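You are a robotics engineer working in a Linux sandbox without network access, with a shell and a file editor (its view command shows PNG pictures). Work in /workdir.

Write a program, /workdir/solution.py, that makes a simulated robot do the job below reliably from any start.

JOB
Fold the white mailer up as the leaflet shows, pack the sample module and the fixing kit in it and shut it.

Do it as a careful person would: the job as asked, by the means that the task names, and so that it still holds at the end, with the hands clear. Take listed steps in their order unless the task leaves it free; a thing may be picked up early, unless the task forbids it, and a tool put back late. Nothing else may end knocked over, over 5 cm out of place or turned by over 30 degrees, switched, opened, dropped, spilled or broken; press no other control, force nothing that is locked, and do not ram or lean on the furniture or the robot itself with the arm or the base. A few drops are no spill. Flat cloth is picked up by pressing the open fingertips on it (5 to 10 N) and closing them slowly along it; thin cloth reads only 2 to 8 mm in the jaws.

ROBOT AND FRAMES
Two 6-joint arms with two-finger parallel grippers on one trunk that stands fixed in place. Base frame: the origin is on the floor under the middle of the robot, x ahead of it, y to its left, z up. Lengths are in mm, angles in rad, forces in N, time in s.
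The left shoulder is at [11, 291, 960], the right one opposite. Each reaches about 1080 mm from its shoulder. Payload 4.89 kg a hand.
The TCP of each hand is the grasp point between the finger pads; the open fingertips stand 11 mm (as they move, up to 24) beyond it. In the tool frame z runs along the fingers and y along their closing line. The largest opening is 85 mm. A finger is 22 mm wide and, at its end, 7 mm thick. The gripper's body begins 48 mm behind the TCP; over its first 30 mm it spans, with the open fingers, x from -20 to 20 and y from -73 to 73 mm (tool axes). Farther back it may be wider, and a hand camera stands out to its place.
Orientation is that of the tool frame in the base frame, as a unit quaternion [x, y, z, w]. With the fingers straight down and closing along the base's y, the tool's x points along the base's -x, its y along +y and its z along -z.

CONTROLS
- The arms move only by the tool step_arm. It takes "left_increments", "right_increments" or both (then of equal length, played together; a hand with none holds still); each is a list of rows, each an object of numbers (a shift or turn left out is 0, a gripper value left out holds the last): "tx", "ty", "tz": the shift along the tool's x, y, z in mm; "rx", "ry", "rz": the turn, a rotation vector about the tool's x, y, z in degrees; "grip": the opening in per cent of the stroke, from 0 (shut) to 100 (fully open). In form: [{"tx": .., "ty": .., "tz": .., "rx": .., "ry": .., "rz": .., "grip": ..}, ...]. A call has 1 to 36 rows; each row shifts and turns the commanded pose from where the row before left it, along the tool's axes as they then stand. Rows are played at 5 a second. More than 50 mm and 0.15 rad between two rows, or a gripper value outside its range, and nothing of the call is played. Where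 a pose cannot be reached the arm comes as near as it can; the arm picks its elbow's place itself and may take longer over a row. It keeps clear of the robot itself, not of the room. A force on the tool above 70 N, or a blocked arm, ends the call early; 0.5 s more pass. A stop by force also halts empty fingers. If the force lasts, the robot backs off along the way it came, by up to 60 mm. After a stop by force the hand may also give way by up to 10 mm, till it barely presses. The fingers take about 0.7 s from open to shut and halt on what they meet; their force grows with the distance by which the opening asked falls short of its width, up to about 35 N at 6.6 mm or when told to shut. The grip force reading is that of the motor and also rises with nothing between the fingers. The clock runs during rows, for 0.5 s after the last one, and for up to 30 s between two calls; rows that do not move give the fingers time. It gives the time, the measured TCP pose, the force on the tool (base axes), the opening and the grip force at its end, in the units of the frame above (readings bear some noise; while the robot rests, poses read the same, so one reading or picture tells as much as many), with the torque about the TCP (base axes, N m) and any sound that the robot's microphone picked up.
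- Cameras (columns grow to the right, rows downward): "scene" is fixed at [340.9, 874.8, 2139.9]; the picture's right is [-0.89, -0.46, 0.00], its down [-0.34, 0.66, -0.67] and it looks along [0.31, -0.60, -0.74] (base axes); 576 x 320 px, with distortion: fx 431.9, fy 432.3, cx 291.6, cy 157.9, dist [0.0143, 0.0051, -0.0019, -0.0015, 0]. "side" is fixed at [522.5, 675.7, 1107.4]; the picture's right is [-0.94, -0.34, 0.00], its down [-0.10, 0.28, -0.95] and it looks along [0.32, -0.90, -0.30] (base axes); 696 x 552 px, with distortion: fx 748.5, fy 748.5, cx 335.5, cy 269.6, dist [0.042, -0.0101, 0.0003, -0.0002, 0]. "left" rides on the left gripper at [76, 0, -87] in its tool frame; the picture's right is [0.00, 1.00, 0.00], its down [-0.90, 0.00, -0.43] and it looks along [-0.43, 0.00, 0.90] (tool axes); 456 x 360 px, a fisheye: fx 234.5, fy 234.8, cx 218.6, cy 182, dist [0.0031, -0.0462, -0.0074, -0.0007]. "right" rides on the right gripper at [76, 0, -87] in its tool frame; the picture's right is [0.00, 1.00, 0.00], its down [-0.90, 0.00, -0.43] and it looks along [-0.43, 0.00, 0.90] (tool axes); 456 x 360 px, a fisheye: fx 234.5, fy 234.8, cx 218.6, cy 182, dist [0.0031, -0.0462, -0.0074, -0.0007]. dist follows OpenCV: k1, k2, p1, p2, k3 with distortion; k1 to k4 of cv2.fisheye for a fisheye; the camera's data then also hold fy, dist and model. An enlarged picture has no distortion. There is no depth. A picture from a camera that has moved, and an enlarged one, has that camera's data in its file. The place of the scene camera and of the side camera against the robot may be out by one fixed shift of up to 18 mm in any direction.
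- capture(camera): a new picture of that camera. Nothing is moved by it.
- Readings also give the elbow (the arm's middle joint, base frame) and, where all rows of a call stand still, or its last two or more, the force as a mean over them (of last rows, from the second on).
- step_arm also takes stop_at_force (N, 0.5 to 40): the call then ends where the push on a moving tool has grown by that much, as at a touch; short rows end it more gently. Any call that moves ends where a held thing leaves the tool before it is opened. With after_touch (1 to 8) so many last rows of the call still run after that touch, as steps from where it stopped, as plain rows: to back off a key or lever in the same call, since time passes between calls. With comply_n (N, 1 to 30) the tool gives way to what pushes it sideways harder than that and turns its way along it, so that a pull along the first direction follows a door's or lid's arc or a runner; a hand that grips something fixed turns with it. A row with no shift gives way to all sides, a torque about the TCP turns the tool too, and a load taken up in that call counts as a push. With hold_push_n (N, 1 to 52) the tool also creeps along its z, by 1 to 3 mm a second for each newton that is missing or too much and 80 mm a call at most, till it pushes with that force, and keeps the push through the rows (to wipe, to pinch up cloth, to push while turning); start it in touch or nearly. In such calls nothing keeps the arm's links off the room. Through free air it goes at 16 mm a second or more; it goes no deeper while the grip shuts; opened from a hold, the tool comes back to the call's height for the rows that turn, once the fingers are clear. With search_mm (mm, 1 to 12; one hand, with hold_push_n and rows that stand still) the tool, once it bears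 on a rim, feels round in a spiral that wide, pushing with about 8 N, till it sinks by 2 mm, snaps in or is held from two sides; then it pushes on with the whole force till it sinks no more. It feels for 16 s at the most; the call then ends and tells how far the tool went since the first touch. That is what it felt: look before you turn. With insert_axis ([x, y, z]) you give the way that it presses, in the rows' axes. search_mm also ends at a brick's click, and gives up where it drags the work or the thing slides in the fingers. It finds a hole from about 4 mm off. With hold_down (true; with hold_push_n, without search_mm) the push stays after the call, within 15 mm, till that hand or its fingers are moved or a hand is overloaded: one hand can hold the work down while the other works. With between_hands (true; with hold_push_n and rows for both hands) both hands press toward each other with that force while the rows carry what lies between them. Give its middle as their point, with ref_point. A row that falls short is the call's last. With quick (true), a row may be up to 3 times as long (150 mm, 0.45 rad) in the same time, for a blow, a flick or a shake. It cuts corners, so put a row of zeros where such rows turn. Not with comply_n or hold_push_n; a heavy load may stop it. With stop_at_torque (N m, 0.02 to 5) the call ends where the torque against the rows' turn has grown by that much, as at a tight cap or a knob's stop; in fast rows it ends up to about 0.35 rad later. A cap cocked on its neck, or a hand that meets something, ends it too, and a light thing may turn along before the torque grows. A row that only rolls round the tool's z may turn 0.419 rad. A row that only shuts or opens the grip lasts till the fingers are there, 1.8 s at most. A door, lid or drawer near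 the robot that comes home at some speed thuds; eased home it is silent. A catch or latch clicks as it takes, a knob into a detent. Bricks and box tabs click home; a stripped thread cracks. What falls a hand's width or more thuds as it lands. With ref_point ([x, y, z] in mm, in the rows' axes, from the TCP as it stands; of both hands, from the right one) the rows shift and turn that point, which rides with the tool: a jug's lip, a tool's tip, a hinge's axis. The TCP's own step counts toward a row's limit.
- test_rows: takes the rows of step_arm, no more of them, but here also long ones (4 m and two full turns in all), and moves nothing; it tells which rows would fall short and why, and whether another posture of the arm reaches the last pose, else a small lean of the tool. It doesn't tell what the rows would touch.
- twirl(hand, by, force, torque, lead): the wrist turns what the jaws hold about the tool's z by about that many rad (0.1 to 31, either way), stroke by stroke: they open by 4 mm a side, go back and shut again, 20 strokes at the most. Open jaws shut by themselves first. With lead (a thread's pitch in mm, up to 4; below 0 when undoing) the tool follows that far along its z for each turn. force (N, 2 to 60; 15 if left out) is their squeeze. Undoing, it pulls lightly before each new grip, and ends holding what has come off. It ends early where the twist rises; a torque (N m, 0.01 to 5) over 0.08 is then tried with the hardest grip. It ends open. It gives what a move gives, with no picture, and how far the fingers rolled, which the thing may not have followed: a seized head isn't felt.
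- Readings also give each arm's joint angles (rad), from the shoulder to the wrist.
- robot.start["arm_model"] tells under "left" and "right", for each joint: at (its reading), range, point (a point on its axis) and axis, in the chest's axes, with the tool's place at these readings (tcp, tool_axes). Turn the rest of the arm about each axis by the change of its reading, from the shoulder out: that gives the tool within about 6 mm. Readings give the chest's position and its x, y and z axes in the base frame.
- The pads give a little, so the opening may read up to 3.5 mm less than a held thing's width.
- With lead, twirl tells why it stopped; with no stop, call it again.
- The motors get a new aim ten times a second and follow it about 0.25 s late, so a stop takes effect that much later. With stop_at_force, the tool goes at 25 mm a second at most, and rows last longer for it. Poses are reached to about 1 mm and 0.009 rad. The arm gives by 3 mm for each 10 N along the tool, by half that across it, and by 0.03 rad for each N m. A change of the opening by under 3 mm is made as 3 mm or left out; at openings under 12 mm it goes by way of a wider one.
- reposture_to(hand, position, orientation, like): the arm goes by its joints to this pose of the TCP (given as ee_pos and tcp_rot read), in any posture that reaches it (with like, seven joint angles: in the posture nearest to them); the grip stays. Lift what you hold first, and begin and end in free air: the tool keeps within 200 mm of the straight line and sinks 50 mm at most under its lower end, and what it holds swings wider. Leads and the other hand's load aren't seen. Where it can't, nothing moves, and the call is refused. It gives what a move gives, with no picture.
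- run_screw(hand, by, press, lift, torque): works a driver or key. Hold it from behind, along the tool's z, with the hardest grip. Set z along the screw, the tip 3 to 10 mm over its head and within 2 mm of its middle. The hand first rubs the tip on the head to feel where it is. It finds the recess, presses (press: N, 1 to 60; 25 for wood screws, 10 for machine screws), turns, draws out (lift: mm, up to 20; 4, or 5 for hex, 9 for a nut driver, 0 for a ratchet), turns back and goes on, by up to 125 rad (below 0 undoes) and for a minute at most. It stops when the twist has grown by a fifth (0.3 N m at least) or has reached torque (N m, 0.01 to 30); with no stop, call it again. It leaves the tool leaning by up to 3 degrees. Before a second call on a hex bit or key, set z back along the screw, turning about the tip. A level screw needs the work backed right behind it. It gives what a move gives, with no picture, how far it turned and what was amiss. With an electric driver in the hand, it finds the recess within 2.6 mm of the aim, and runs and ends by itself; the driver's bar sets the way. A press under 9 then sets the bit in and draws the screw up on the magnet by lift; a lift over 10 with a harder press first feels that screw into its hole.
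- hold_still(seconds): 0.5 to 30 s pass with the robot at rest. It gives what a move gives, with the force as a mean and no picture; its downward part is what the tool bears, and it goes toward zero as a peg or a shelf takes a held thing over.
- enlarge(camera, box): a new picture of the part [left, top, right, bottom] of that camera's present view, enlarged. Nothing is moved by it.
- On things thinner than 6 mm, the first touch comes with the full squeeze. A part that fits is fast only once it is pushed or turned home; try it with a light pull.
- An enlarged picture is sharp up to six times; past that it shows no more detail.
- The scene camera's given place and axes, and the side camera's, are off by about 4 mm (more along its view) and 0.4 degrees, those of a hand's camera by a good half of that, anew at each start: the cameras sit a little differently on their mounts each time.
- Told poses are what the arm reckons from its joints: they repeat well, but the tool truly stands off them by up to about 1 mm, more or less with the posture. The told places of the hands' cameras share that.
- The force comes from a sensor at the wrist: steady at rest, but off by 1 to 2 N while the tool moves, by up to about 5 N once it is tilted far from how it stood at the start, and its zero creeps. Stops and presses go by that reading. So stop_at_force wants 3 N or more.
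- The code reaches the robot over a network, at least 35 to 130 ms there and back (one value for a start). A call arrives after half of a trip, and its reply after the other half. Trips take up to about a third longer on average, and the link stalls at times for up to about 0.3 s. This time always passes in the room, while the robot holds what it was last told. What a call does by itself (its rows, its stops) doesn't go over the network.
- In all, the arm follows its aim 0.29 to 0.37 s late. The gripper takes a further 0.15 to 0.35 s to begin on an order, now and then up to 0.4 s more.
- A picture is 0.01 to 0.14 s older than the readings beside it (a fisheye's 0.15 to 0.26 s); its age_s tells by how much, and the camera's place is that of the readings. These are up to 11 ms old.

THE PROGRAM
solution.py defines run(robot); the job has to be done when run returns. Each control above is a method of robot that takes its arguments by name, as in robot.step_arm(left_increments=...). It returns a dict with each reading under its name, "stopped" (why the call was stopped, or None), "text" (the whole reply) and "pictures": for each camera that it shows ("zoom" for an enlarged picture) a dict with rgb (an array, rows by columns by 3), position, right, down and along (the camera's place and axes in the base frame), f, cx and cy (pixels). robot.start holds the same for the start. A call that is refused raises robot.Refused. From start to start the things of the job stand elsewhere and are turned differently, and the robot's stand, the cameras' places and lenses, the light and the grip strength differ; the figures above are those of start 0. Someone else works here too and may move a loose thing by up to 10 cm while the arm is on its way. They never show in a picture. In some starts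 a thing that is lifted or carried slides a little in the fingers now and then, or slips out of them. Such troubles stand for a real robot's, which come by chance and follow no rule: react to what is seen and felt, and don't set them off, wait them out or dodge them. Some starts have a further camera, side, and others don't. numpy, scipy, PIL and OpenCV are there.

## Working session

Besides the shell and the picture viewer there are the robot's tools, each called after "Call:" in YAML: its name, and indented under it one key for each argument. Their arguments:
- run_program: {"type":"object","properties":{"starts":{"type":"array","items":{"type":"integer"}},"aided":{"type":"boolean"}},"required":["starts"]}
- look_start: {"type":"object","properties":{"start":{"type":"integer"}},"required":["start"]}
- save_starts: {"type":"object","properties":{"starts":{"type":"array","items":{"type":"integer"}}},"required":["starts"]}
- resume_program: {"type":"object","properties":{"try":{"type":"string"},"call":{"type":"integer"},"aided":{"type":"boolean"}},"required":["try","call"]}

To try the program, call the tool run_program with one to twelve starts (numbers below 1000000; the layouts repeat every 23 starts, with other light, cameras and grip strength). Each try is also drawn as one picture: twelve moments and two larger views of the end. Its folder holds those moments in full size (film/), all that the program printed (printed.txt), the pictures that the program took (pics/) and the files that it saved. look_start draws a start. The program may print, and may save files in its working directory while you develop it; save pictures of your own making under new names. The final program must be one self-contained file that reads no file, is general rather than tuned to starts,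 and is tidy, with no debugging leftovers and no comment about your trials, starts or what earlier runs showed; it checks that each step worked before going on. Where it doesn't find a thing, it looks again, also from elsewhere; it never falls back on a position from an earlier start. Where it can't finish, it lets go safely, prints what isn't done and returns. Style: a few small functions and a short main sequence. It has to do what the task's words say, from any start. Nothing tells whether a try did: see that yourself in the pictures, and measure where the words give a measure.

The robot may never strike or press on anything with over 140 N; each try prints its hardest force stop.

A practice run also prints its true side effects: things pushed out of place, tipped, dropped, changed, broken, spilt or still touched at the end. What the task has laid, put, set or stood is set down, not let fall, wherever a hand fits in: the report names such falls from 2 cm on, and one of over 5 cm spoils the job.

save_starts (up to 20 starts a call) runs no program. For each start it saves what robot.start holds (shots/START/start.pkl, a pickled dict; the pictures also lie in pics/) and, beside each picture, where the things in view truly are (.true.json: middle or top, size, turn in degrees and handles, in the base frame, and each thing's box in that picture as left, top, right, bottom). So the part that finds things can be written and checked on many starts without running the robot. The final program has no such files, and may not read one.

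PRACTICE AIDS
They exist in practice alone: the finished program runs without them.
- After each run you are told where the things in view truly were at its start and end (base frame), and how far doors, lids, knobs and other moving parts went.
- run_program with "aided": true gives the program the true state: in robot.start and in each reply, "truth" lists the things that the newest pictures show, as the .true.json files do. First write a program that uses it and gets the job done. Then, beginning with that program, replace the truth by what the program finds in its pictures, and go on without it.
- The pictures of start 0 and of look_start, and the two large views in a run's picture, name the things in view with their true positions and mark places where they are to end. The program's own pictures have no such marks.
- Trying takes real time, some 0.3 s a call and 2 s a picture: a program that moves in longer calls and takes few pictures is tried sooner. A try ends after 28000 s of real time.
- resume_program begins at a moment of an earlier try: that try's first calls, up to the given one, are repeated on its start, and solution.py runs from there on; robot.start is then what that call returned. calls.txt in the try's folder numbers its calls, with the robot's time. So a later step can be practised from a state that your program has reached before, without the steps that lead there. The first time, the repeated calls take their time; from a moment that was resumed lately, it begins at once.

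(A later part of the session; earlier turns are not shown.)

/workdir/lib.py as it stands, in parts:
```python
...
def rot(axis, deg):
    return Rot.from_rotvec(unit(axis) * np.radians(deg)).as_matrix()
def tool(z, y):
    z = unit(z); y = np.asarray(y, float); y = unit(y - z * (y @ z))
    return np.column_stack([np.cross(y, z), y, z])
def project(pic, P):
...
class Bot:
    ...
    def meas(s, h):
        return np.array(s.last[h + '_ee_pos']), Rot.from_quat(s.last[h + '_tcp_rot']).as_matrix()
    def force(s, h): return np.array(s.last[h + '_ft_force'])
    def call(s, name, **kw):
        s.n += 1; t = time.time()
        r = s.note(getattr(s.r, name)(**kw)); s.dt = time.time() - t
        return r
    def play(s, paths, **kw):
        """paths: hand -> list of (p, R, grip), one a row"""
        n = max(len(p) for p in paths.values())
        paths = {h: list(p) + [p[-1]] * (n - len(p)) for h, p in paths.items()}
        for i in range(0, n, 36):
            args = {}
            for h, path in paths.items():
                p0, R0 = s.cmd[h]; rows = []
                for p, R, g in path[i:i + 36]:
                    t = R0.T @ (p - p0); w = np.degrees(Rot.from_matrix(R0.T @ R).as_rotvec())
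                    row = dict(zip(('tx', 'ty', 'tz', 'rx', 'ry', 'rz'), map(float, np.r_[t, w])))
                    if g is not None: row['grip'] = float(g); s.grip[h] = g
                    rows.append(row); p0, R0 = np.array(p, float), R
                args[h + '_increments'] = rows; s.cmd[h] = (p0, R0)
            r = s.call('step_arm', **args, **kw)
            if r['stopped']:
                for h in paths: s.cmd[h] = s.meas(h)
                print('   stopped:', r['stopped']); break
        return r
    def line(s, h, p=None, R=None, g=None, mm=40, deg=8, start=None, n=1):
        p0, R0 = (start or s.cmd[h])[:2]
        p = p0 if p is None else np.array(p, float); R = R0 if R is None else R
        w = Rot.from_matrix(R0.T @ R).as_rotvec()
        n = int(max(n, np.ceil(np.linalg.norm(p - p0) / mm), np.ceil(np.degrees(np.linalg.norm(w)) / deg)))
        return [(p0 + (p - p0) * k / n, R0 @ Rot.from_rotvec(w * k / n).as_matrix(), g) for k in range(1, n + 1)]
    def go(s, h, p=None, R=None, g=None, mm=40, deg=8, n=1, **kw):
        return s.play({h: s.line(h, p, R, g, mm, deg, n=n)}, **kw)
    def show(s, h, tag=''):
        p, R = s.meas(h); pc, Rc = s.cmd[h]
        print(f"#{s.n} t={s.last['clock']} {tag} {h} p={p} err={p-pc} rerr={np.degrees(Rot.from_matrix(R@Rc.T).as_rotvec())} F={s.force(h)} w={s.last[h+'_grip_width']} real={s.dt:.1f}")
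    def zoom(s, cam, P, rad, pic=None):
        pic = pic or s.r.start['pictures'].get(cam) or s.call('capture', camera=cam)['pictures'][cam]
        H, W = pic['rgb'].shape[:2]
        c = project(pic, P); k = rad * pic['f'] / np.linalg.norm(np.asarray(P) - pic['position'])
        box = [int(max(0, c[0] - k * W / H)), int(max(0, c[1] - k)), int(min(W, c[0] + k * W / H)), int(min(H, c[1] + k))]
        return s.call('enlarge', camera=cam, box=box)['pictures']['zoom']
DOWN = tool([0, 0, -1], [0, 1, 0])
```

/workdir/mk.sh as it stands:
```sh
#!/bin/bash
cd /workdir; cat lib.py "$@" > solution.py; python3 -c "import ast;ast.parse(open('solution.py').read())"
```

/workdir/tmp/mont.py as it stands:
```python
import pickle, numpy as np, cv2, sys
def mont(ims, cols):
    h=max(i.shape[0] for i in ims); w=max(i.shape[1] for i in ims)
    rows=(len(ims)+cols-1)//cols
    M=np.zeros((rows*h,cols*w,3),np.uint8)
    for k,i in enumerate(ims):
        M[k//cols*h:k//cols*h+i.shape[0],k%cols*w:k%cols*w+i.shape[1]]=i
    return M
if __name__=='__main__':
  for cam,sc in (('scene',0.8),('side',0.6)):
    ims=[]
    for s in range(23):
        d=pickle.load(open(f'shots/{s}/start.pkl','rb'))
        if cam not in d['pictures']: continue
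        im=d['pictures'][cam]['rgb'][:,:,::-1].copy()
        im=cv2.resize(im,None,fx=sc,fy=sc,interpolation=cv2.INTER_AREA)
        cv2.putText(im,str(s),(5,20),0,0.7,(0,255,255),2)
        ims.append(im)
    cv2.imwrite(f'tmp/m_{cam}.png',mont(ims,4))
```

Call:
run_program:
  starts: [1]
  aided: true

```text
start 1: the program ran to its end; ended at 39 s after 31 calls; force stops 0; side effects: none; picture: runs/004_start1/film.png
truly, at the start (base frame, mm): white mailer middle [764.0, -138.0, 741.0], turned -90.0 degrees; sample module middle [703.0, 187.0, 752.0], turned 27.0 degrees; white mailer inside top [768.0, -138.0, 743.0], turned -90.0 degrees; fixing kit middle [701.0, -578.0, 749.0], turned -1.0 degrees; white mailer right front ear middle [678.0, -256.0, 741.0], turned to -0.0 degrees (shut 90.0, open 0.0); white mailer left front ear middle [679.0, -19.0, 741.0], turned to -0.0 degrees (shut 90.0, open 0.0); white mailer right inner wall middle [763.0, -340.0, 741.0], turned to 0.0 degrees (shut 90.0, open 0.0); white mailer right wall top middle [763.0, -305.0, 741.0], turned to 0.0 degrees (shut 90.0, open 0.0); white mailer right outer wall middle [763.0, -269.0, 741.0], turned to -0.0 degrees (shut 90.0, open 0.0); white mailer left inner wall middle [765.0, 64.0, 741.0], turned to 0.0 degrees (shut 90.0, open 0.0); white mailer left wall top middle [765.0, 29.0, 741.0], turned to 0.0 degrees (shut 90.0, open 0.0); white mailer front wall middle [678.0, -137.0, 741.0], turned to 0.0 degrees (shut 90.0, open 0.0); white mailer left outer wall middle [764.0, -7.0, 741.0], turned to -0.0 degrees (shut 90.0, open 0.0)
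truly, at the end (base frame, mm): white mailer middle [764.0, -138.0, 742.0], turned -90.0 degrees; sample module middle [703.0, 187.0, 752.0], turned 27.0 degrees; white mailer inside top [768.0, -138.0, 743.0], turned -90.0 degrees; fixing kit middle [701.0, -578.0, 749.0], turned -1.0 degrees; white mailer left inner wall middle [765.0, 64.0, 742.0], turned to 0.0 degrees (shut 90.0, open 0.0); white mailer left wall top middle [765.0, 29.0, 742.0], turned to -0.0 degrees (shut 90.0, open 0.0); white mailer left outer wall middle [764.0, -7.0, 742.0], turned to -0.0 degrees (shut 90.0, open 0.0); white mailer left back ear middle [850.0, -20.0, 742.0], turned to -0.0 degrees (shut 90.0, open 0.0); white mailer left front ear middle [679.0, -19.0, 742.0], turned to -0.0 degrees (shut 90.0, open 0.0); white mailer left lid wing middle [936.0, -28.0, 742.0], turned to 0.0 degrees (shut 90.0, open 0.0); white mailer back wall middle [850.0, -138.0, 742.0], turned to -0.0 degrees (shut 90.0, open 0.0); white mailer lid middle [935.0, -139.0, 742.0], turned to 0.0 degrees (shut 90.0, open 0.0); white mailer front wall middle [678.0, -137.0, 742.0], turned to 0.0 degrees (shut 90.0, open 0.0); white mailer tuck flap middle [1017.0, -139.0, 741.0], turned to 0.0 degrees (shut 90.0, open 0.0); white mailer right back ear middle [848.0, -257.0, 742.0], turned to -0.0 degrees (shut 90.0, open 0.0); white mailer right lid wing middle [935.0, -250.0, 742.0], turned to 0.0 degrees (shut 90.0, open 0.0)
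truly, parts that move: white mailer right front ear turns from 90 (shut) to 0 (open) degrees: -0 at the start, -0 to -0 on the way, 0 at the end; white mailer left front ear turns from 90 (shut) to 0 (open) degrees: -0 at the start, -0 to -0 on the way, -0 at the end; white mailer right inner wall turns from 90 (shut) to 0 (open) degrees: 0 at the start, 0 to 0 on the way, 0 at the end; white mailer right wall top turns from 90 (shut) to 0 (open) degrees: 0 at the start, 0 to 0 on the way, 0 at the end; white mailer right outer wall turns from 90 (shut) to 0 (open) degrees: -0 at the start, -0 to -0 on the way, -0 at the end; white mailer left inner wall turns from 90 (shut) to 0 (open) degrees: 0 at the start, 0 to 0 on the way, 0 at the end; white mailer left wall top turns from 90 (shut) to 0 (open) degrees: 0 at the start, 0 to 0 on the way, -0 at the end; white mailer front wall turns from 90 (shut) to 0 (open) degrees: 0 at the start, 0 to 0 on the way, 0 at the end
  0.7] w=85.1 real=1.7
[ 552.6  720.1 1141.1]
#8 t=10.8  right p=[662.8 -67.3 829.6] err=[-97.2 -67.3  -0.4] rerr=[ 0.2 -0.3 -0.1] F=[0.8 0.3 0. ] w=85.1 real=2.6
#10 t=13.3  right p=[662.8 -67.4 829.6] err=[-97.2 -67.4  -0.4] rerr=[ 0.2 -0.3  0. ] F=[ 0.7 -0.1  0.2] w=42.9 real=2.2
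#12 t=15.8  right p=[662.8 -67.4 829.6] err=[-97.2 -67.4  -0.4] rerr=[ 0.2 -0.3  0. ] F=[0.5 0.  0.2] w=0.0 real=1.9
#15 t=18.9  right p=[662.8 -67.  829.7] err=[-97.2 -67.   -0.3] rerr=[ 0.2 -0.3  0.3] F=[ 0.1 -0.2 -0.1] w=85.1 real=2.9
#17 t=21.4  right p=[662.8 -67.1 829.7] err=[-97.2 -67.1  -0.3] rerr=[ 0.2 -0.3  0.3] F=[ 0.2  0.  -0.2] w=42.9 real=2.2
#19 t=23.9  right p=[662.8 -67.1 829.7] err=[-97.2 -67.1  -0.3] rerr=[ 0.2 -0.3  0.3] F=[-0.2 -0.1 -0.1] w=0.0 real=2.4
#23 t=26.9  right p=[752.9  82.4 790. ] err=[-97.1 -67.6   0. ] rerr=[ 0.   0.2 -0.2] F=[-0.5 -0.6  0.6] w=0.0 real=1.1
   stopped: stopped in row 14 (right hand): the force on the tool changed by as much as was asked; the commanded pose now lies on the row's line, as far along as the tool got
#24 t=30.3 touch right p=[753.   82.8 767.3] err=[0. 0. 0.] rerr=[0. 0. 0.] F=[ 0.4 -0.2  0.5] w=0.0 real=4.4
ue: [0.02, 0.07, 0.0]
right_grip_width: 0.0
right_finger_force: 17.0
right_joint angles: [0.469, 1.107, 0.0, 0.833, 1.937, 1.569, 0.473]
right_elbow: [396.0, -241.9, 1150.0]
right joints allow a turn about the tool's z of: [2.443, -3.491]
chest position: [0.1, -0.1, 960.0]
chest axes: [[1.0, 0.0, 0.0], [0.0, 1.0, 0.0], [0.0, 0.0, 1.0]]
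stopped in row 14 (right hand): the force on the tool changed by as much as was asked; the commanded pose now lies on the row's line, as far along as the tool got
#25 t=31.5 press right p=[753.   82.8 767.2] err=[0.  0.  0.9] rerr=[ 0.1 -0.1 -0. ] F=[0.4 0.2 2.3] w=0.0 real=2.9
#26 t=32.7 press right p=[753.   82.8 767.2] err=[0.  0.  1.9] rerr=[ 0.1 -0.1 -0. ] F=[-0.3 -0.6  4.3] w=0.0 real=2.4
#27 t=34.1 press right p=[753.   82.8 767.1] err=[0.  0.  2.8] rerr=[ 0.1 -0.1 -0. ] F=[-0.7 -0.9  6. ] w=0.0 real=2.4
#28 t=35.3 press right p=[753.   82.8 767.1] err=[0.  0.  3.8] rerr=[ 0.1 -0.1 -0. ] F=[-0.7 -0.7  6.2] w=0.0 real=2.1
#29 t=36.6 still right p=[753.   82.8 767.1] err=[0.  0.  3.8] rerr=[ 0.1 -0.1 -0. ] F=[-0.5 -0.9  6.2] w=0.0 real=3.4
#30 t=37.8 still right p=[753.   82.8 767.1] err=[0.  0.  3.8] rerr=[ 0.1 -0.1 -0. ] F=[-0.7 -0.9  6.3] w=0.0 real=2.3
#31 t=39.3  right p=[810.5 122.6 779.9] err=[-39.5 -27.4 -10.1] rerr=[ 0.2 -0.3  0.3] F=[-0.8  0.  -0.1] w=0.0 real=2.7
```

```bash
cd /workdir; head -c 3000 runs/004_start1/printed.txt
```

```text
#1 t=2.7  left p=[ 559.5  350.  1049.9] err=[-0.5  0.  -0.1] rerr=[-0.1  0.1  0. ] F=[-0.3  0.1 -0.5] w=85.1 real=2.2
#1 t=2.7  right p=[ 799.5 -137.4 1000.1] err=[-0.5  0.6  0.1] rerr=[-0.1  0.1  0. ] F=[-0.2  0.1 -0.2] w=85.1 real=2.2
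808, 1.571, -0.129]
left_elbow: [67.0, 414.1, 1385.0]
right_ee_pos: [799.5, -137.4, 1000.1]
right_tcp_rot: [0.0, 1.0, -0.001, -0.001]
right_ft_force: [-0.2, 0.1, -0.2]
right_ft_torque: [-0.02, -0.04, -0.01]
right_grip_width: 85.1
right_finger_force: 0.0
right_joint angles: [0.195, 0.75, 0.0, 0.894, 1.642, 1.573, 0.195]
right_elbow: [342.8, -356.9, 1270.9]
left joints allow a turn about the tool's z of: [2.793, -3.142]
right joints allow a turn about the tool's z of: [2.793, -3.142]
chest position: [-0.1, -0.1, 960.0]
chest axes: [[1.0, 0.0002, 0.0002], [-0.0002, 1.0, 0.0], [-0.0002, 0.0, 1.0]] []
#2 t=4.5  right p=[760.3 -29.7 900.5] err=[0.3 0.3 0.5] rerr=[ 0.1 -0.2  0.1] F=[-0.4 -0.7  1.3] w=85.1 real=1.8
#4 t=6.3  right p=[ 759.3 -249.8  900.4] err=[-0.7  0.2  0.4] rerr=[0.1 0.  0.1] F=[-1.2 -0.4  1.2] w=85.1 real=1.9
#6 t=8.0  right p=[ 822.9 -205.1  899.2] err=[-97.1 -67.1  -0.8] rerr=[ 0.  -0.2  0.1] F=[-0.8 -1.6  0.7] w=85.1 real=1.7
[ 552.6  720.1 1141.1]
#8 t=10.8  right p=[662.8 -67.3 829.6] err=[-97.2 -67.3  -0.4] rerr=[ 0.2 -0.3 -0.1] F=[0.8 0.3 0. ] w=85.1 real=2.6
#10 t=13.3  right p=[662.8 -67.4 829.6] err=[-97.2 -67.4  -0.4] rerr=[ 0.2 -0.3  0. ] F=[ 0.7 -0.1  0.2] w=42.9 real=2.2
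#12 t=15.8  right p=[662.8 -67.4 829.6] err=[-97.2 -67.4  -0.4] rerr=[ 0.2 -0.3  0. ] F=[0.5 0.  0.2] w=0.0 real=1.9
#15 t=18.9  right p=[662.8 -67.  829.7] err=[-97.2 -67.   -0.3] rerr=[ 0.2 -0.3  0.3] F=[ 0.1 -0.2 -0.1] w=85.1 real=2.9
#17 t=21.4  right p=[662.8 -67.1 829.7] err=[-97.2 -67.1  -0.3] rerr=[ 0.2 -0.3  0.3] F=[ 0.2  0.  -0.2] w=42.9 real=2.2
#19 t=23.9  right p=[662.8 -67.1 829.7] err=[-97.2 -67.1  -0.3] rerr=[ 0.2 -0.3  0.3] F=[-0.2 -0.1 -0.1] w=0.0 real=2.4
#23 t=26.9  right p=[752.9  82.4 790. ] err=[-97.1 -67.6   0. ] rerr=[ 0.   0.2 -0.2] F=[-0.5 -0.6  0.6] w=0.0 real=1.1
   stopped: stopped in row 14 (right hand): the force on the tool changed by as much as was asked; the commanded pose now lies on the row's line, as far along as the tool got
#24 t=30.3 touch right p=[753.   82.8 767.3] err=[0. 0. 0.] rerr=[0. 0. 0.] F=[ 0.4 -0.2  0.5] w=0.0 real=4.4
ue: [0.02, 0.07, 0.0]
right_grip_width: 0.0
right_finger_force: 17.0
right_joint angles: [0.469, 1.107, 0.0, 0.833, 1.937, 1.569, 0.473]
right_elbow: [396.0, -241.9, 1150.0]
right joints allow a turn about the tool's z of: [2.443, -3.491]
chest position: [0.1, -0.1, 960.0]
chest axes: [[1.0, 0.0, 0.0], [0.0, 1.0, 0.0], [0.0, 0.0, 1.0]]
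stopped in row 14 (right hand): the force on the tool changed by as much as was asked; the commanded pose now lies on the row's line, as far along as the tool got
#25 t=31.5 press right p=[753.   82.8 767.2] err=[0.  0.  0.9] rerr=[ 0.1 -0.1 -0. ] F=[0.4 0.2 2.3] w=0.0 real=2.9
#26 t=32.7 press right p=[753.   82.8 767.2] e
```

```bash
cd /workdir; cat > tmp/v1.py <<'E'
import sys; sys.path.insert(0,'tmp'); sys.path.insert(0,'.')
from mont import mont
from lib import *
o=pickle.load(open('runs/004_start1/out.pkl','rb'))
def rect(pic,O,A,B,ra,rb,s):
    a=np.arange(ra[0],ra[1],1/s); b=np.arange(rb[0],rb[1],np.sign(rb[1]-rb[0])/s)
    P=O+a[None,:,None]*A+b[:,None,None]*B
    m=project(pic,P).astype(np.float32)
    im=cv2.remap(pic['rgb'][:,:,::-1].copy(),m[...,0],m[...,1],cv2.INTER_CUBIC)
    return im,a,b
def grid(im,a,b,st):
    im=(np.clip((im/255.)**0.6,0,1)*255).astype(np.uint8)
    for v in np.arange(np.ceil(a.min()/st)*st,a.max(),st):
        x=int(np.argmin(abs(a-v))); im[::4,x]=(0,0,255); cv2.putText(im,'%d'%v,(x+1,10),0,.35,(0,255,255),1)
    for v in np.arange(np.ceil(b.min()/st)*st,b.max(),st):
        y=int(np.argmin(abs(b-v))); im[y,::4]=(0,0,255); cv2.putText(im,'%d'%v,(0,y-1),0,.35,(0,255,255),1)
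    return im
if __name__=='__main__':
  ims=[]
  for k in ('x100','x50','x0','y0'):
    pic,(p,R),w=o[k]
    A=R[:,1] if k[0]=='x' else R[:,0]
    im,a,b=rect(pic,p,A,R[:,2],(-110,110),(-170,40),3.2)
    ims.append(grid(im,a,b,20))
  cv2.imwrite('tmp/a.png',mont(ims,2))
  ims=[]
  for k in ('top0','top1','top2'):
    im,a,b=rect(o[k],np.array([764,-138,743.]),np.array([0,-1,0]),np.array([1,0,0]),(-250,250),(300,-130),2)
    ims.append(im)
  cv2.imwrite('tmp/b.png',mont([o[k]['rgb'][:,:,::-1] for k in ('top0','top1','top2')],3))
E
python3 tmp/v1.py
```

```text
(no output)
```

View /workdir/tmp/a.png

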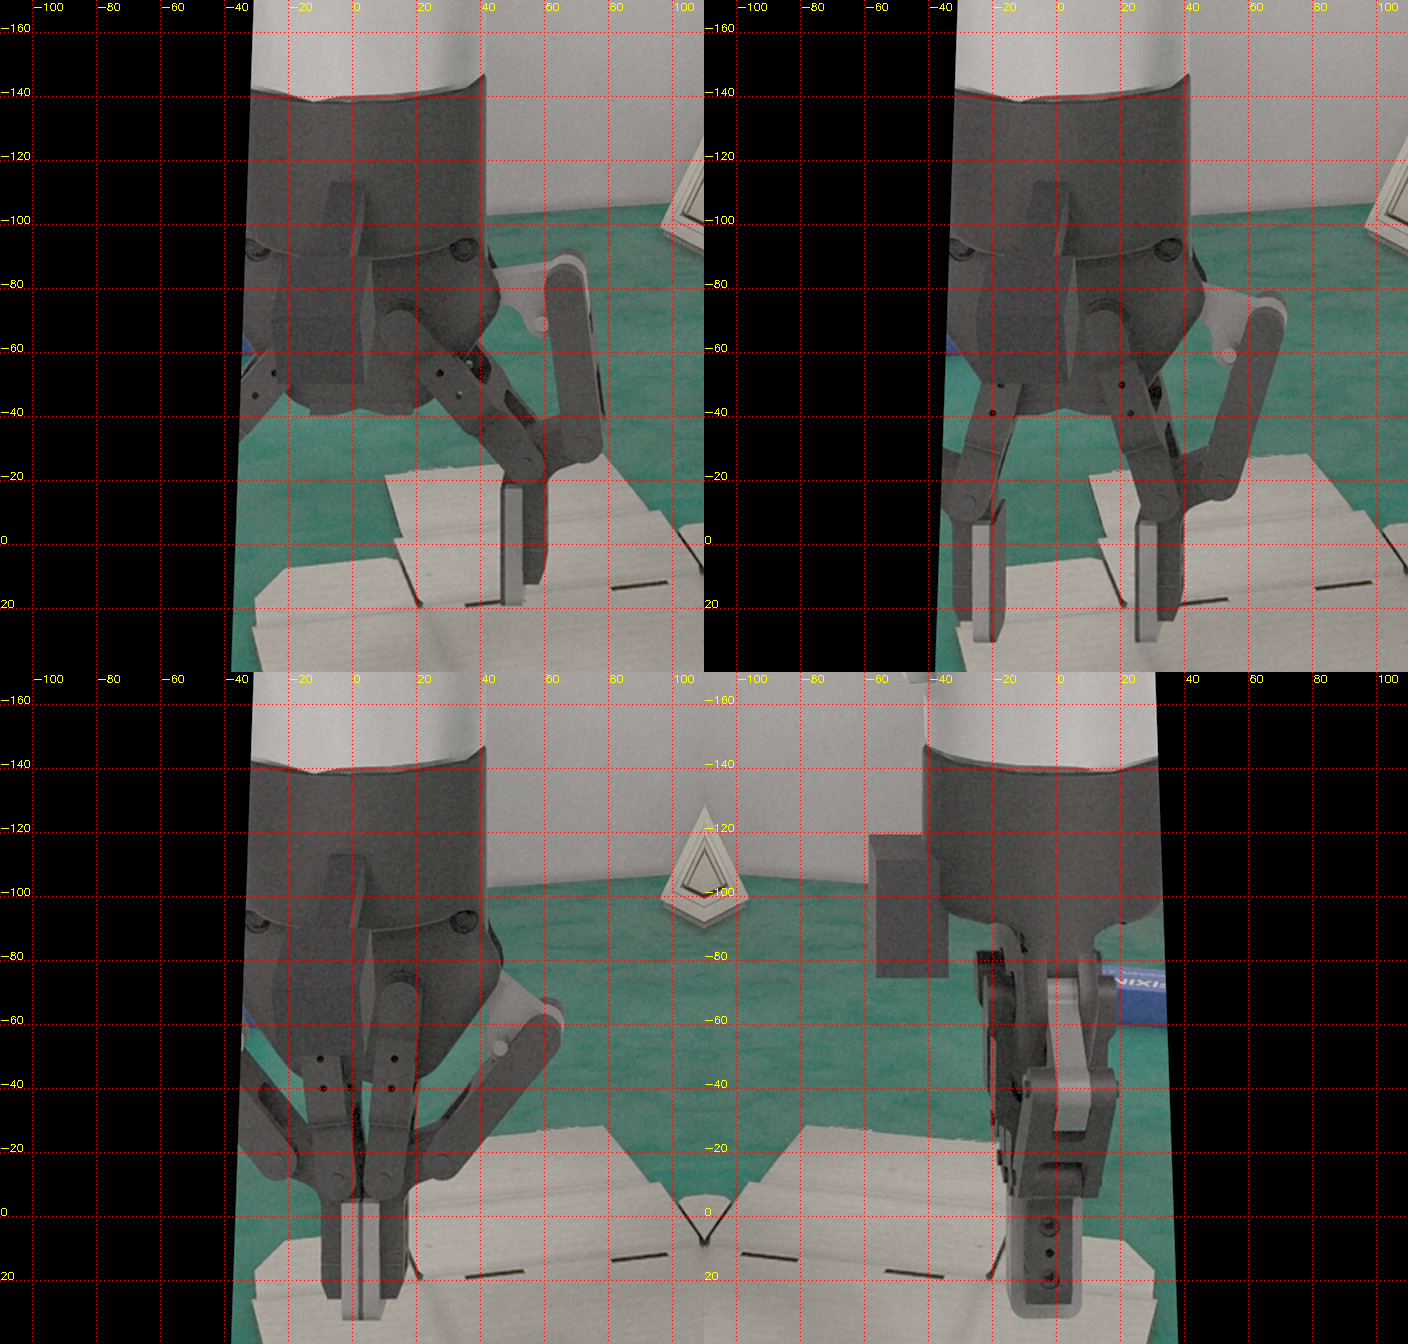

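View /workdir/tmp/b.png

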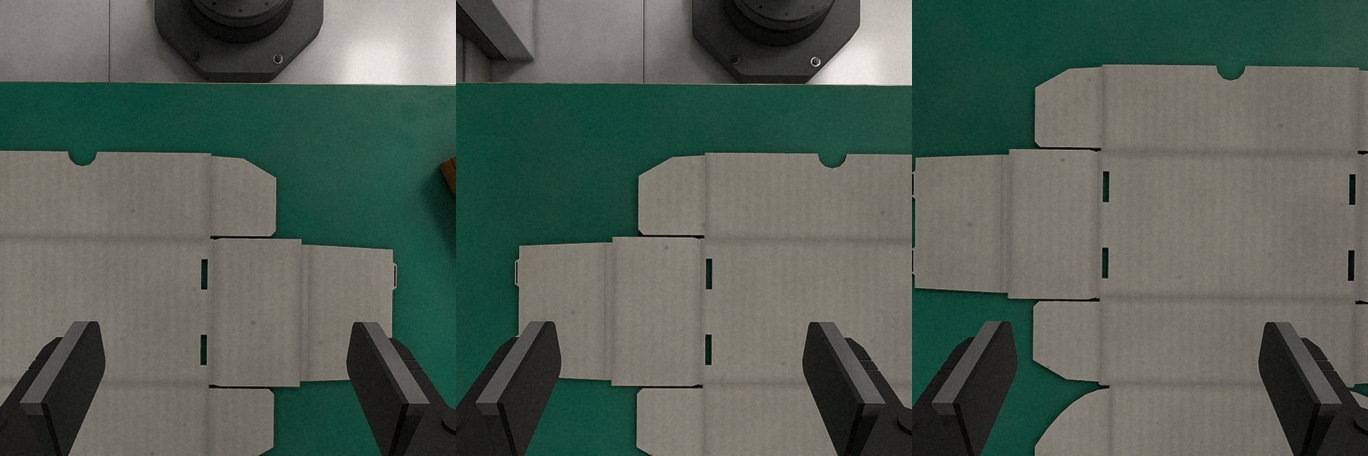

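```bash
cd /workdir; python3 - <<'E'
s=open('lib.py').read()
s=s.replace("""                print('   stopped:', r['stopped']); break
""","""                print('   stopped:', r['stopped'][:90]); break
            extra = r['text'].split('chest axes')[-1].split('\\n')[1:]
            if extra:
                print('   note:', extra)
                if any('short' in e or 'reach' in e for e in extra):
                    for h in paths: s.cmd[h] = s.meas(h)
""")
s+='''
PARTS = dict(F='front wall', B='back wall', L='lid', T='tuck flap', lo='left outer wall', lt='left wall top', li='left inner wall', ro='right outer wall', rt='right wall top', ri='right inner wall', lfe='left front ear', rfe='right front ear', lbe='left back ear', rbe='right back ear', lw='left lid wing', rw='right lid wing')
def angles(b, keys=None):
    out = []
    for k, n in PARTS.items():
        t = b.T.get(n)
        if t and (k in keys.split() if keys else abs(t['now']) > 1): out.append(f"{k}={t['now']:.0f}" + ('' if t['clock'] == b.last['clock'] else '?'))
    m = b.T.get('white mailer')
    return ' '.join(out) + f" box={m['centre']},{m['yaw']},{m['tilt']}" + ('' if m['clock'] == b.last['clock'] else '?')
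def tip_pose(tip, R, off=(0, 0, 24.2)):
    return np.asarray(tip, float) - R @ np.asarray(off, float)
'''
open('lib.py','w').write(s)
E
cat > exp/e2.py <<'E'
def run(robot):
    b = Bot(robot); out = {}
    C = np.array([764, -138, 740.]); U = np.array([0, -1., 0]); V = np.array([1., 0, 0]); Z = np.array([0, 0, 1.])
    W = lambda u, v, z: C + u * U + v * V + z * Z
    b.play({'left': b.line('left', [560, 250, 1000], DOWN, 0), 'right': b.line('right', [790, -138, 1050], rot([0,1,0],15)@DOWN, 100)})
    for i, bx in enumerate(([60, 20, 380, 340], [120, 60, 330, 270])):
        out[f'top{i}'] = b.call('enlarge', camera='right', box=bx)['pictures']['zoom']
    RL = tool([0, -1, -1], [1, 0, 0])
    if RL[2, 0] < 0: RL = RL @ rot([0, 0, 1], 180)
    b.go('right', [600, -200, 850], DOWN, 0)
    hold = W(-75, 35, 3)
    b.go('left', tip_pose(hold + 20 * Z, RL, (-11, 0, 24.2)), RL); b.show('left')
    for d in (4, 0, -2, -4, -6, -8):
        b.go('left', tip_pose(hold + d * Z, RL, (-11, 0, 24.2)), RL, mm=8); b.show('left', f'd={d}')
    b.call('capture', camera='scene')
    print(angles(b, 'F'))
    u = 60
    def at(th, r=64.8, dz=0):
        t = np.radians(th)
        return tip_pose(W(u, -54 - r * np.cos(t), 1.5 + r * np.sin(t) + dz), DOWN, (-11, 0, 24.2))
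    b.go('right', at(0, 75, 10)); b.go('right', at(0, 75, -0.8), mm=4); b.show('right')
    for r in (66, 64, 63, 62):
        b.go('right', at(0, r, -0.8), mm=4); b.show('right', f'r={r}')
    for th in (5, 10, 20, 30, 45):
        b.go('right', at(th, 62, -1.5), mm=3); b.show('right', f'th={th}'); print(angles(b, 'F'))
    b.zoom('side', W(0, -40, 30), 100)
    def release(th):
        b.go('right', at(th, 62, -1.5) + [-50, 0, 0], mm=10); print('released', angles(b, 'F'))
        b.call('hold_still', seconds=3); print('3 s', angles(b, 'F'))
    release(45)
    b.go('right', tip_pose(W(u, -130, 4), DOWN, (-11, 0, 24.2)))
    b.go('right', tip_pose(W(u, -110, 12), DOWN, (-11, 0, 24.2)), mm=5); b.show('right'); print(angles(b, 'F'))
    for th in (45, 60, 75, 90):
        b.go('right', at(th, 65, -15), mm=5); b.show('right', f'th={th}'); print(angles(b, 'F'))
    release(70)
    b.go('right', at(50, 75, -15))
    for th in (70, 90, 105, 120):
        b.go('right', at(th, 60, -6), mm=5); b.show('right', f'th={th}'); print(angles(b, 'F'))
    b.zoom('side', W(0, -40, 30), 100)
    b.go('right', at(90, 60, -6), mm=5); release(80)
    b.call('hold_still', seconds=10); print('10 s', angles(b, 'F'))
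    pickle.dump(out, open('out.pkl', 'wb'))
E
./mk.sh exp/e2.py
```

```text
(no output)
```

Call:
run_program:
  starts: [1]
  aided: true

```text
start 1: the program ran to its end; ended at 71 s after 44 calls; force stops 0; side effects: sp box is still touched; picture: runs/005_start1/film.png
truly, at the start (base frame, mm): white mailer middle [764.0, -138.0, 741.0], turned -90.0 degrees; sample module middle [703.0, 187.0, 752.0], turned 27.0 degrees; white mailer inside top [768.0, -138.0, 743.0], turned -90.0 degrees; fixing kit middle [701.0, -578.0, 749.0], turned -1.0 degrees; white mailer right front ear middle [678.0, -256.0, 741.0], turned to -0.0 degrees (shut 90.0, open 0.0); white mailer left front ear middle [679.0, -19.0, 741.0], turned to -0.0 degrees (shut 90.0, open 0.0); white mailer right inner wall middle [763.0, -340.0, 741.0], turned to 0.0 degrees (shut 90.0, open 0.0); white mailer right wall top middle [763.0, -305.0, 741.0], turned to 0.0 degrees (shut 90.0, open 0.0); white mailer right outer wall middle [763.0, -269.0, 741.0], turned to -0.0 degrees (shut 90.0, open 0.0); white mailer left inner wall middle [765.0, 64.0, 741.0], turned to 0.0 degrees (shut 90.0, open 0.0); white mailer left wall top middle [765.0, 29.0, 741.0], turned to 0.0 degrees (shut 90.0, open 0.0); white mailer front wall middle [678.0, -137.0, 741.0], turned to 0.0 degrees (shut 90.0, open 0.0); white mailer left outer wall middle [764.0, -7.0, 741.0], turned to -0.0 degrees (shut 90.0, open 0.0)
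truly, at the end (base frame, mm): white mailer middle [765.0, -138.0, 741.0], turned -90.0 degrees; sample module middle [703.0, 187.0, 752.0], turned 27.0 degrees; white mailer inside top [769.0, -138.0, 743.0], turned -90.0 degrees; fixing kit middle [701.0, -578.0, 749.0], turned -1.0 degrees; white mailer left outer wall middle [764.0, -7.0, 741.0], turned to 0.0 degrees (shut 90.0, open 0.0); white mailer left back ear middle [850.0, -19.0, 742.0], turned to 0.0 degrees (shut 90.0, open 0.0); white mailer left wall top middle [764.0, 29.0, 742.0], turned to -0.0 degrees (shut 90.0, open 0.0); white mailer back wall middle [852.0, -138.0, 741.0], turned to 0.0 degrees (shut 90.0, open 0.0); white mailer front wall middle [679.0, -139.0, 742.0], turned to 1.1 degrees (shut 90.0, open 0.0); white mailer right front ear middle [681.0, -258.0, 742.0], turned to 0.0 degrees (shut 90.0, open 0.0); white mailer left inner wall middle [764.0, 64.0, 742.0], turned to -0.0 degrees (shut 90.0, open 0.0); white mailer left front ear middle [679.0, -20.0, 742.0], turned to 0.0 degrees (shut 90.0, open 0.0); white mailer left lid wing middle [936.0, -26.0, 741.0], turned to 0.0 degrees (shut 90.0, open 0.0); white mailer lid middle [937.0, -137.0, 742.0], turned to -0.0 degrees (shut 90.0, open 0.0); white mailer right outer wall middle [766.0, -269.0, 742.0], turned to -0.0 degrees (shut 90.0, open 0.0); white mailer right wall top middle [766.0, -305.0, 742.0], turned to -0.0 degrees (shut 90.0, open 0.0)
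truly, parts that move: white mailer right front ear turns from 90 (shut) to 0 (open) degrees: -0 at the start, -0 to -0 on the way, 0 at the end; white mailer left front ear turns from 90 (shut) to 0 (open) degrees: -0 at the start, -0 to -0 on the way, 0 at the end; white mailer right inner wall turns from 90 (shut) to 0 (open) degrees: 0 at the start, 0 to 0 on the way, 0 at the end; white mailer right wall top turns from 90 (shut) to 0 (open) degrees: 0 at the start, 0 to 0 on the way, -0 at the end; white mailer right outer wall turns from 90 (shut) to 0 (open) degrees: -0 at the start, -0 to -0 on the way, -0 at the end; white mailer left inner wall turns from 90 (shut) to 0 (open) degrees: 0 at the start, 0 to 0 on the way, -0 at the end; white mailer left wall top turns from 90 (shut) to 0 (open) degrees: 0 at the start, 0 to 0 on the way, -0 at the end; white mailer front wall turns from 90 (shut) to 0 (open) degrees: 0 at the start, 0 to 1.1 on the way, 1.1 at the end
 rerr=[0.1 0.1 0. ] F=[-0.3 -0.2 -0.4] w=0.0 real=2.9
F=1 box=[765.0, -138.0, 741.0],-90.0,0
#20 t=21.6 th=10 right p=[ 636.5 -198.2  775.5] err=[-1.4 -0.2  0.5] rerr=[0.1 0.1 0. ] F=[-0.2  0.3 -0.6] w=0.0 real=2.0
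F=1 box=[765.0, -138.0, 741.0],-90.0,0
#21 t=23.0 th=20 right p=[ 639.8 -197.5  786.5] err=[-0.9  0.5  1.1] rerr=[0.1 0.1 0. ] F=[-0.1 -0.2 -0.3] w=0.0 real=2.7
F=1 box=[765.0, -138.0, 741.0],-90.0,0
#22 t=24.4 th=30 right p=[ 644.5 -197.4  795.9] err=[-0.8  0.6  0.7] rerr=[0.1 0.1 0. ] F=[-0.1  0.3 -0.1] w=0.0 real=2.8
F=1 box=[765.0, -138.0, 741.0],-90.0,0
#23 t=26.3 th=45 right p=[ 654.  -198.1  808.3] err=[-1.2 -0.1  0.3] rerr=[0.1 0.1 0. ] F=[-0.4  0.  -0.5] w=0.0 real=3.5
F=1 box=[765.0, -138.0, 741.0],-90.0,0
released F=1 box=[765.0, -138.0, 741.0],-90.0,0
3 s F=1 box=[765.0, -138.0, 741.0],-90.0,0
#28 t=34.2  right p=[ 641.6 -198.5  776.3] err=[-1.4 -0.5  0.1] rerr=[0.1 0.1 0. ] F=[-0.6 -0.1  0.6] w=0.0 real=3.2
F=1 box=[765.0, -138.0, 741.0],-90.0,0
#29 t=35.8 th=45 right p=[ 652.  -198.   796.4] err=[-1.   0.  -0.3] rerr=[0.1 0.1 0. ] F=[-0.7 -0.4  0. ] w=0.0 real=2.7
F=1 box=[765.0, -138.0, 741.0],-90.0,0
#30 t=37.2 th=60 right p=[ 665.1 -197.9  807.2] err=[-1.4  0.1  0.2] rerr=[0.1 0.1 0. ] F=[-0.7  0.1 -0.2] w=0.0 real=2.2
F=1 box=[765.0, -138.0, 741.0],-90.0,0
#31 t=38.8 th=75 right p=[ 680.9 -197.9  814. ] err=[-1.3  0.1  0.5] rerr=[0.1 0.1 0. ] F=[-0.1  0.5 -0.8] w=0.0 real=3.1
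F=1 box=[765.0, -138.0, 741.0],-90.0,0
#32 t=40.2 th=90 right p=[ 697.6 -197.4  816. ] err=[-1.4  0.6  0.3] rerr=[0.1 0.1 0. ] F=[-0.2 -0.1  0.4] w=0.0 real=2.8
F=1 box=[765.0, -138.0, 741.0],-90.0,0
released F=1 box=[765.0, -138.0, 741.0],-90.0,0
3 s F=1 box=[765.0, -138.0, 741.0],-90.0,0
#36 t=48.7 th=70 right p=[ 676.8 -197.4  816.4] err=[-1.7  0.6  0.3] rerr=[0.1 0.1 0. ] F=[-0.5  0.2 -0.8] w=0.0 real=3.1
F=1 box=[765.0, -138.0, 741.0],-90.0,0
#37 t=50.3 th=90 right p=[ 697.3 -197.5  819.4] err=[-1.7  0.5 -0.3] rerr=[0.1 0.1 0. ] F=[ 0.  -0.2  0.1] w=0.0 real=4.1
F=1 box=[765.0, -138.0, 741.0],-90.0,0
#38 t=51.8 th=105 right p=[ 713.2 -198.3  817.4] err=[-1.3 -0.3 -0.3] rerr=[0.1 0.1 0. ] F=[-0.3 -0.2  0. ] w=0.0 real=2.9
F=1 box=[765.0, -138.0, 741.0],-90.0,0
#39 t=53.2 th=120 right p=[ 727.6 -197.5  811.4] err=[-1.4  0.5 -0.3] rerr=[0.1 0.1 0. ] F=[ 0.3 -0.1  0.1] w=0.0 real=2.7
F=1 box=[765.0, -138.0, 741.0],-90.0,0
released F=1 box=[765.0, -138.0, 741.0],-90.0,0
3 s F=1 box=[765.0, -138.0, 741.0],-90.0,0
10 s F=1 box=[765.0, -138.0, 741.0],-90.0,0
```

```bash
cd /workdir; d=$(ls -d runs/* | tail -1); echo $d; head -c 3500 $d/printed.txt
```

```text
runs/005_start1
#5 t=8.3  left p=[798.5 -53.7 788.2] err=[-0.5 -0.   0.3] rerr=[-0.2  0.1 -0.2] F=[ 0.2 -1.2  0.6] w=0.0 real=3.7
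#6 t=9.4 d=4 left p=[799.5 -53.8 772.5] err=[ 0.5 -0.1  0.6] rerr=[-0.3 -0.1 -0. ] F=[-0.1 -1.6  0.5] w=0.0 real=0.9
#7 t=10.2 d=0 left p=[799.5 -53.9 768. ] err=[ 0.5 -0.2  0.1] rerr=[-0.3 -0.2 -0. ] F=[ 0.1 -1.2  0.3] w=0.0 real=0.9
#8 t=11.0 d=-2 left p=[799.4 -53.8 766.8] err=[ 0.4 -0.1  0.9] rerr=[-0.3 -0.1 -0. ] F=[-0.2 -1.5  1.7] w=0.0 real=1.7
#9 t=11.8 d=-4 left p=[799.4 -53.8 766.7] err=[ 0.4 -0.1  2.8] rerr=[-0.4 -0.2 -0. ] F=[-0.6 -1.7  4.5] w=0.0 real=1.5
#10 t=12.7 d=-6 left p=[799.4 -53.8 766.5] err=[ 0.4 -0.1  4.6] rerr=[-0.3 -0.  -0.1] F=[-1.4 -1.8  8.7] w=0.0 real=1.6
#11 t=13.5 d=-8 left p=[799.4 -53.8 766.4] err=[ 0.4 -0.1  6.5] rerr=[-0.4 -0.2 -0. ] F=[-2.8 -1.2 12.1] w=0.0 real=2.0
F=-0 box=[764.0, -138.0, 741.0],-90.0,0
#14 t=15.8  right p=[ 623.4 -197.4  765.8] err=[-0.6  0.6  0.9] rerr=[0.1 0.1 0. ] F=[ 0.2 -0.4  0.3] w=0.0 real=2.6
#15 t=17.0 r=66 right p=[ 631.7 -198.1  765.7] err=[-1.3 -0.1  0.8] rerr=[0.1 0.1 0. ] F=[-0.3 -0.4  0.3] w=0.0 real=2.6
#16 t=17.9 r=64 right p=[ 634.  -197.7  765.1] err=[-1.   0.3  0.2] rerr=[0.1 0.1 0. ] F=[-0.1 -0.2  0. ] w=0.0 real=1.3
#17 t=18.7 r=63 right p=[ 634.6 -198.1  765.2] err=[-1.4 -0.1  0.3] rerr=[0.1 0.2 0. ] F=[-2.7  0.2  0.3] w=0.0 real=1.5
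#18 t=19.5 r=62 right p=[ 634.7 -198.2  765.2] err=[-2.3 -0.2  0.3] rerr=[ 0.   0.2 -0.1] F=[-2.4 -1.1  0.1] w=0.0 real=3.1
#19 t=20.6 th=5 right p=[ 636.9 -197.2  770.8] err=[-0.3  0.8  1.2] rerr=[0.1 0.1 0. ] F=[-0.3 -0.2 -0.4] w=0.0 real=2.9
F=1 box=[765.0, -138.0, 741.0],-90.0,0
#20 t=21.6 th=10 right p=[ 636.5 -198.2  775.5] err=[-1.4 -0.2  0.5] rerr=[0.1 0.1 0. ] F=[-0.2  0.3 -0.6] w=0.0 real=2.0
F=1 box=[765.0, -138.0, 741.0],-90.0,0
#21 t=23.0 th=20 right p=[ 639.8 -197.5  786.5] err=[-0.9  0.5  1.1] rerr=[0.1 0.1 0. ] F=[-0.1 -0.2 -0.3] w=0.0 real=2.7
F=1 box=[765.0, -138.0, 741.0],-90.0,0
#22 t=24.4 th=30 right p=[ 644.5 -197.4  795.9] err=[-0.8  0.6  0.7] rerr=[0.1 0.1 0. ] F=[-0.1  0.3 -0.1] w=0.0 real=2.8
F=1 box=[765.0, -138.0, 741.0],-90.0,0
#23 t=26.3 th=45 right p=[ 654.  -198.1  808.3] err=[-1.2 -0.1  0.3] rerr=[0.1 0.1 0. ] F=[-0.4  0.  -0.5] w=0.0 real=3.5
F=1 box=[765.0, -138.0, 741.0],-90.0,0
released F=1 box=[765.0, -138.0, 741.0],-90.0,0
3 s F=1 box=[765.0, -138.0, 741.0],-90.0,0
#28 t=34.2  right p=[ 641.6 -198.5  776.3] err=[-1.4 -0.5  0.1] rerr=[0.1 0.1 0. ] F=[-0.6 -0.1  0.6] w=0.0 real=3.2
F=1 box=[765.0, -138.0, 741.0],-90.0,0
#29 t=35.8 th=45 right p=[ 652.  -198.   796.4] err=[-1.   0.  -0.3] rerr=[0.1 0.1 0. ] F=[-0.7 -0.4  0. ] w=0.0 real=2.7
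F=1 box=[765.0, -138.0, 741.0],-90.0,0
#30 t=37.2 th=60 right p=[ 665.1 -197.9  807.2] err=[-1.4  0.1  0.2] rerr=[0.1 0.1 0. ] F=[-0.7  0.1 -0.2] w=0.0 real=2.2
F=1 box=[765.0, -138.0, 741.0],-90.0,0
#31 t=38.8 th=75 right p=[ 680.9 -197.9  814. ] err=[-1.3  0.1  0.5] rerr=[0.1 0.1 0. ] F=[-0.1  0.5 -0.8] w=0.0 real=3.1
F=1 box=[765.0, -138.0, 741.0],-90.0,0
#32 t=40.2 th=90 right p=[ 697.6 -197.4  816. ] err=[-1.4  0.6  0.3] rerr=[0.1 0.1 0. ] F=[-0.2 -0.1  0.4] w=0.0 real=2.8
F=1 box=[765.0, -138.0, 741.0],-90.0,0
released F=1 box=[765.0, -138.0, 741.0],-90.0,0
3 s F=1 box=[765.0, -138.0, 741.0],-90.0,0
#36 t=48.7 th=70 right p=[ 676.8 -197.4  816.4] err=[-1.7  0.6  0.3] rerr=[0.1 0.1 0. ] F=[-0.5  0.2 -0.8] w=0.0 real=3.1
F=1 box=[765.0, -138.0, 741.0],-90.0,0
#37 t=50.3 th=90 right p=[ 697.3 -197.5  819.4] err=[-1.7  0.5 -0.3] rerr=[0.1 0.1
```

```bash
cd /workdir; python3 - <<'E'
s=open('lib.py').read()
s=s.replace("""print(f"#{s.n} t={s.last['clock']} {tag} {h} p={p} err={p-pc} rerr={np.degrees(Rot.from_matrix(R@Rc.T).as_rotvec())} F={s.force(h)} w={s.last[h+'_grip_width']} real={s.dt:.1f}")""",
"""print(f"#{s.n} {tag} {h[0]} e={p-pc} F={s.force(h)} w={s.last[h+'_grip_width']}", angles(s))""")
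open('lib.py','w').write(s)
E
cat > exp/e3.py <<'E'
def run(robot):
    b = Bot(robot); t0 = time.time()
    var = 0 if robot.start['left_ee_pos'][0] > 550 else 1
    C = np.array([764, -138, 740.]); U = np.array([0, -1., 0]); V = np.array([1., 0, 0]); Z = np.array([0, 0, 1.])
    W = lambda u, v, z: C + u * U + v * V + z * Z
    RL = tool([0, -1, -1], [1, 0, 0])
    if RL[2, 0] < 0: RL = RL @ rot([0, 0, 1], 180)
    hold = W(-40, 60, 3); off = (-11, 0, 11)
    RR = tool([0, 0, -1], [1, 0, 0])
    if RR[1, 0] > 0: RR = RR @ rot([0, 0, 1], 180)
    sg = np.sign(RR[0, 1])
    if var == 0:
        RR = rot([0, 1, 0], -8) @ RR; g = 60; pad = (0, -sg * 25.5, 21)
    else:
        g = 0; pad = (0, sg * 7, 24.2)
    u = 30
    def at(th, r=64.8, dz=0):
        t = np.radians(th)
        return tip_pose(W(u, -54 - r * np.cos(t), 1.5 + r * np.sin(t) + dz), RR, pad)
    b.play({'left': b.line('left', tip_pose(hold + 20 * Z, RL, off), RL, 100), 'right': b.line('right', at(0, 75, 20), RR, g)})
    b.go('left', tip_pose(hold - 12 * Z, RL, off), RL, mm=8); b.show('left')
    b.call('capture', camera='scene')
    b.go('right', at(0, 75, -8), mm=3, stop_at_force=3); b.show('right', 'table')
    z0 = b.meas('right')[0][2] - at(0, 75, 0)[2]; print('z0', z0)
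    for r in (66, 63, 61, 59):
        b.go('right', at(0, r, z0), mm=4); b.show('right', f'r={r}')
    b.zoom('side', W(u, -118, 10), 40)
    for th in (3, 6, 10, 20, 30, 45):
        b.go('right', at(th, 59, z0), mm=3); b.show('right', f'th={th}')
        if th == 20 and b.T['front wall']['now'] < 8: break
    else:
        b.zoom('side', W(0, -80, 30), 70)
        b.go('right', at(45, 75, z0), mm=10); b.show('right', 'rel')
        b.call('hold_still', seconds=3); b.show('right', '3s')
    print('real', time.time() - t0, t0 % 10000)
E
./mk.sh exp/e3.py
```

```text
(no output)
```

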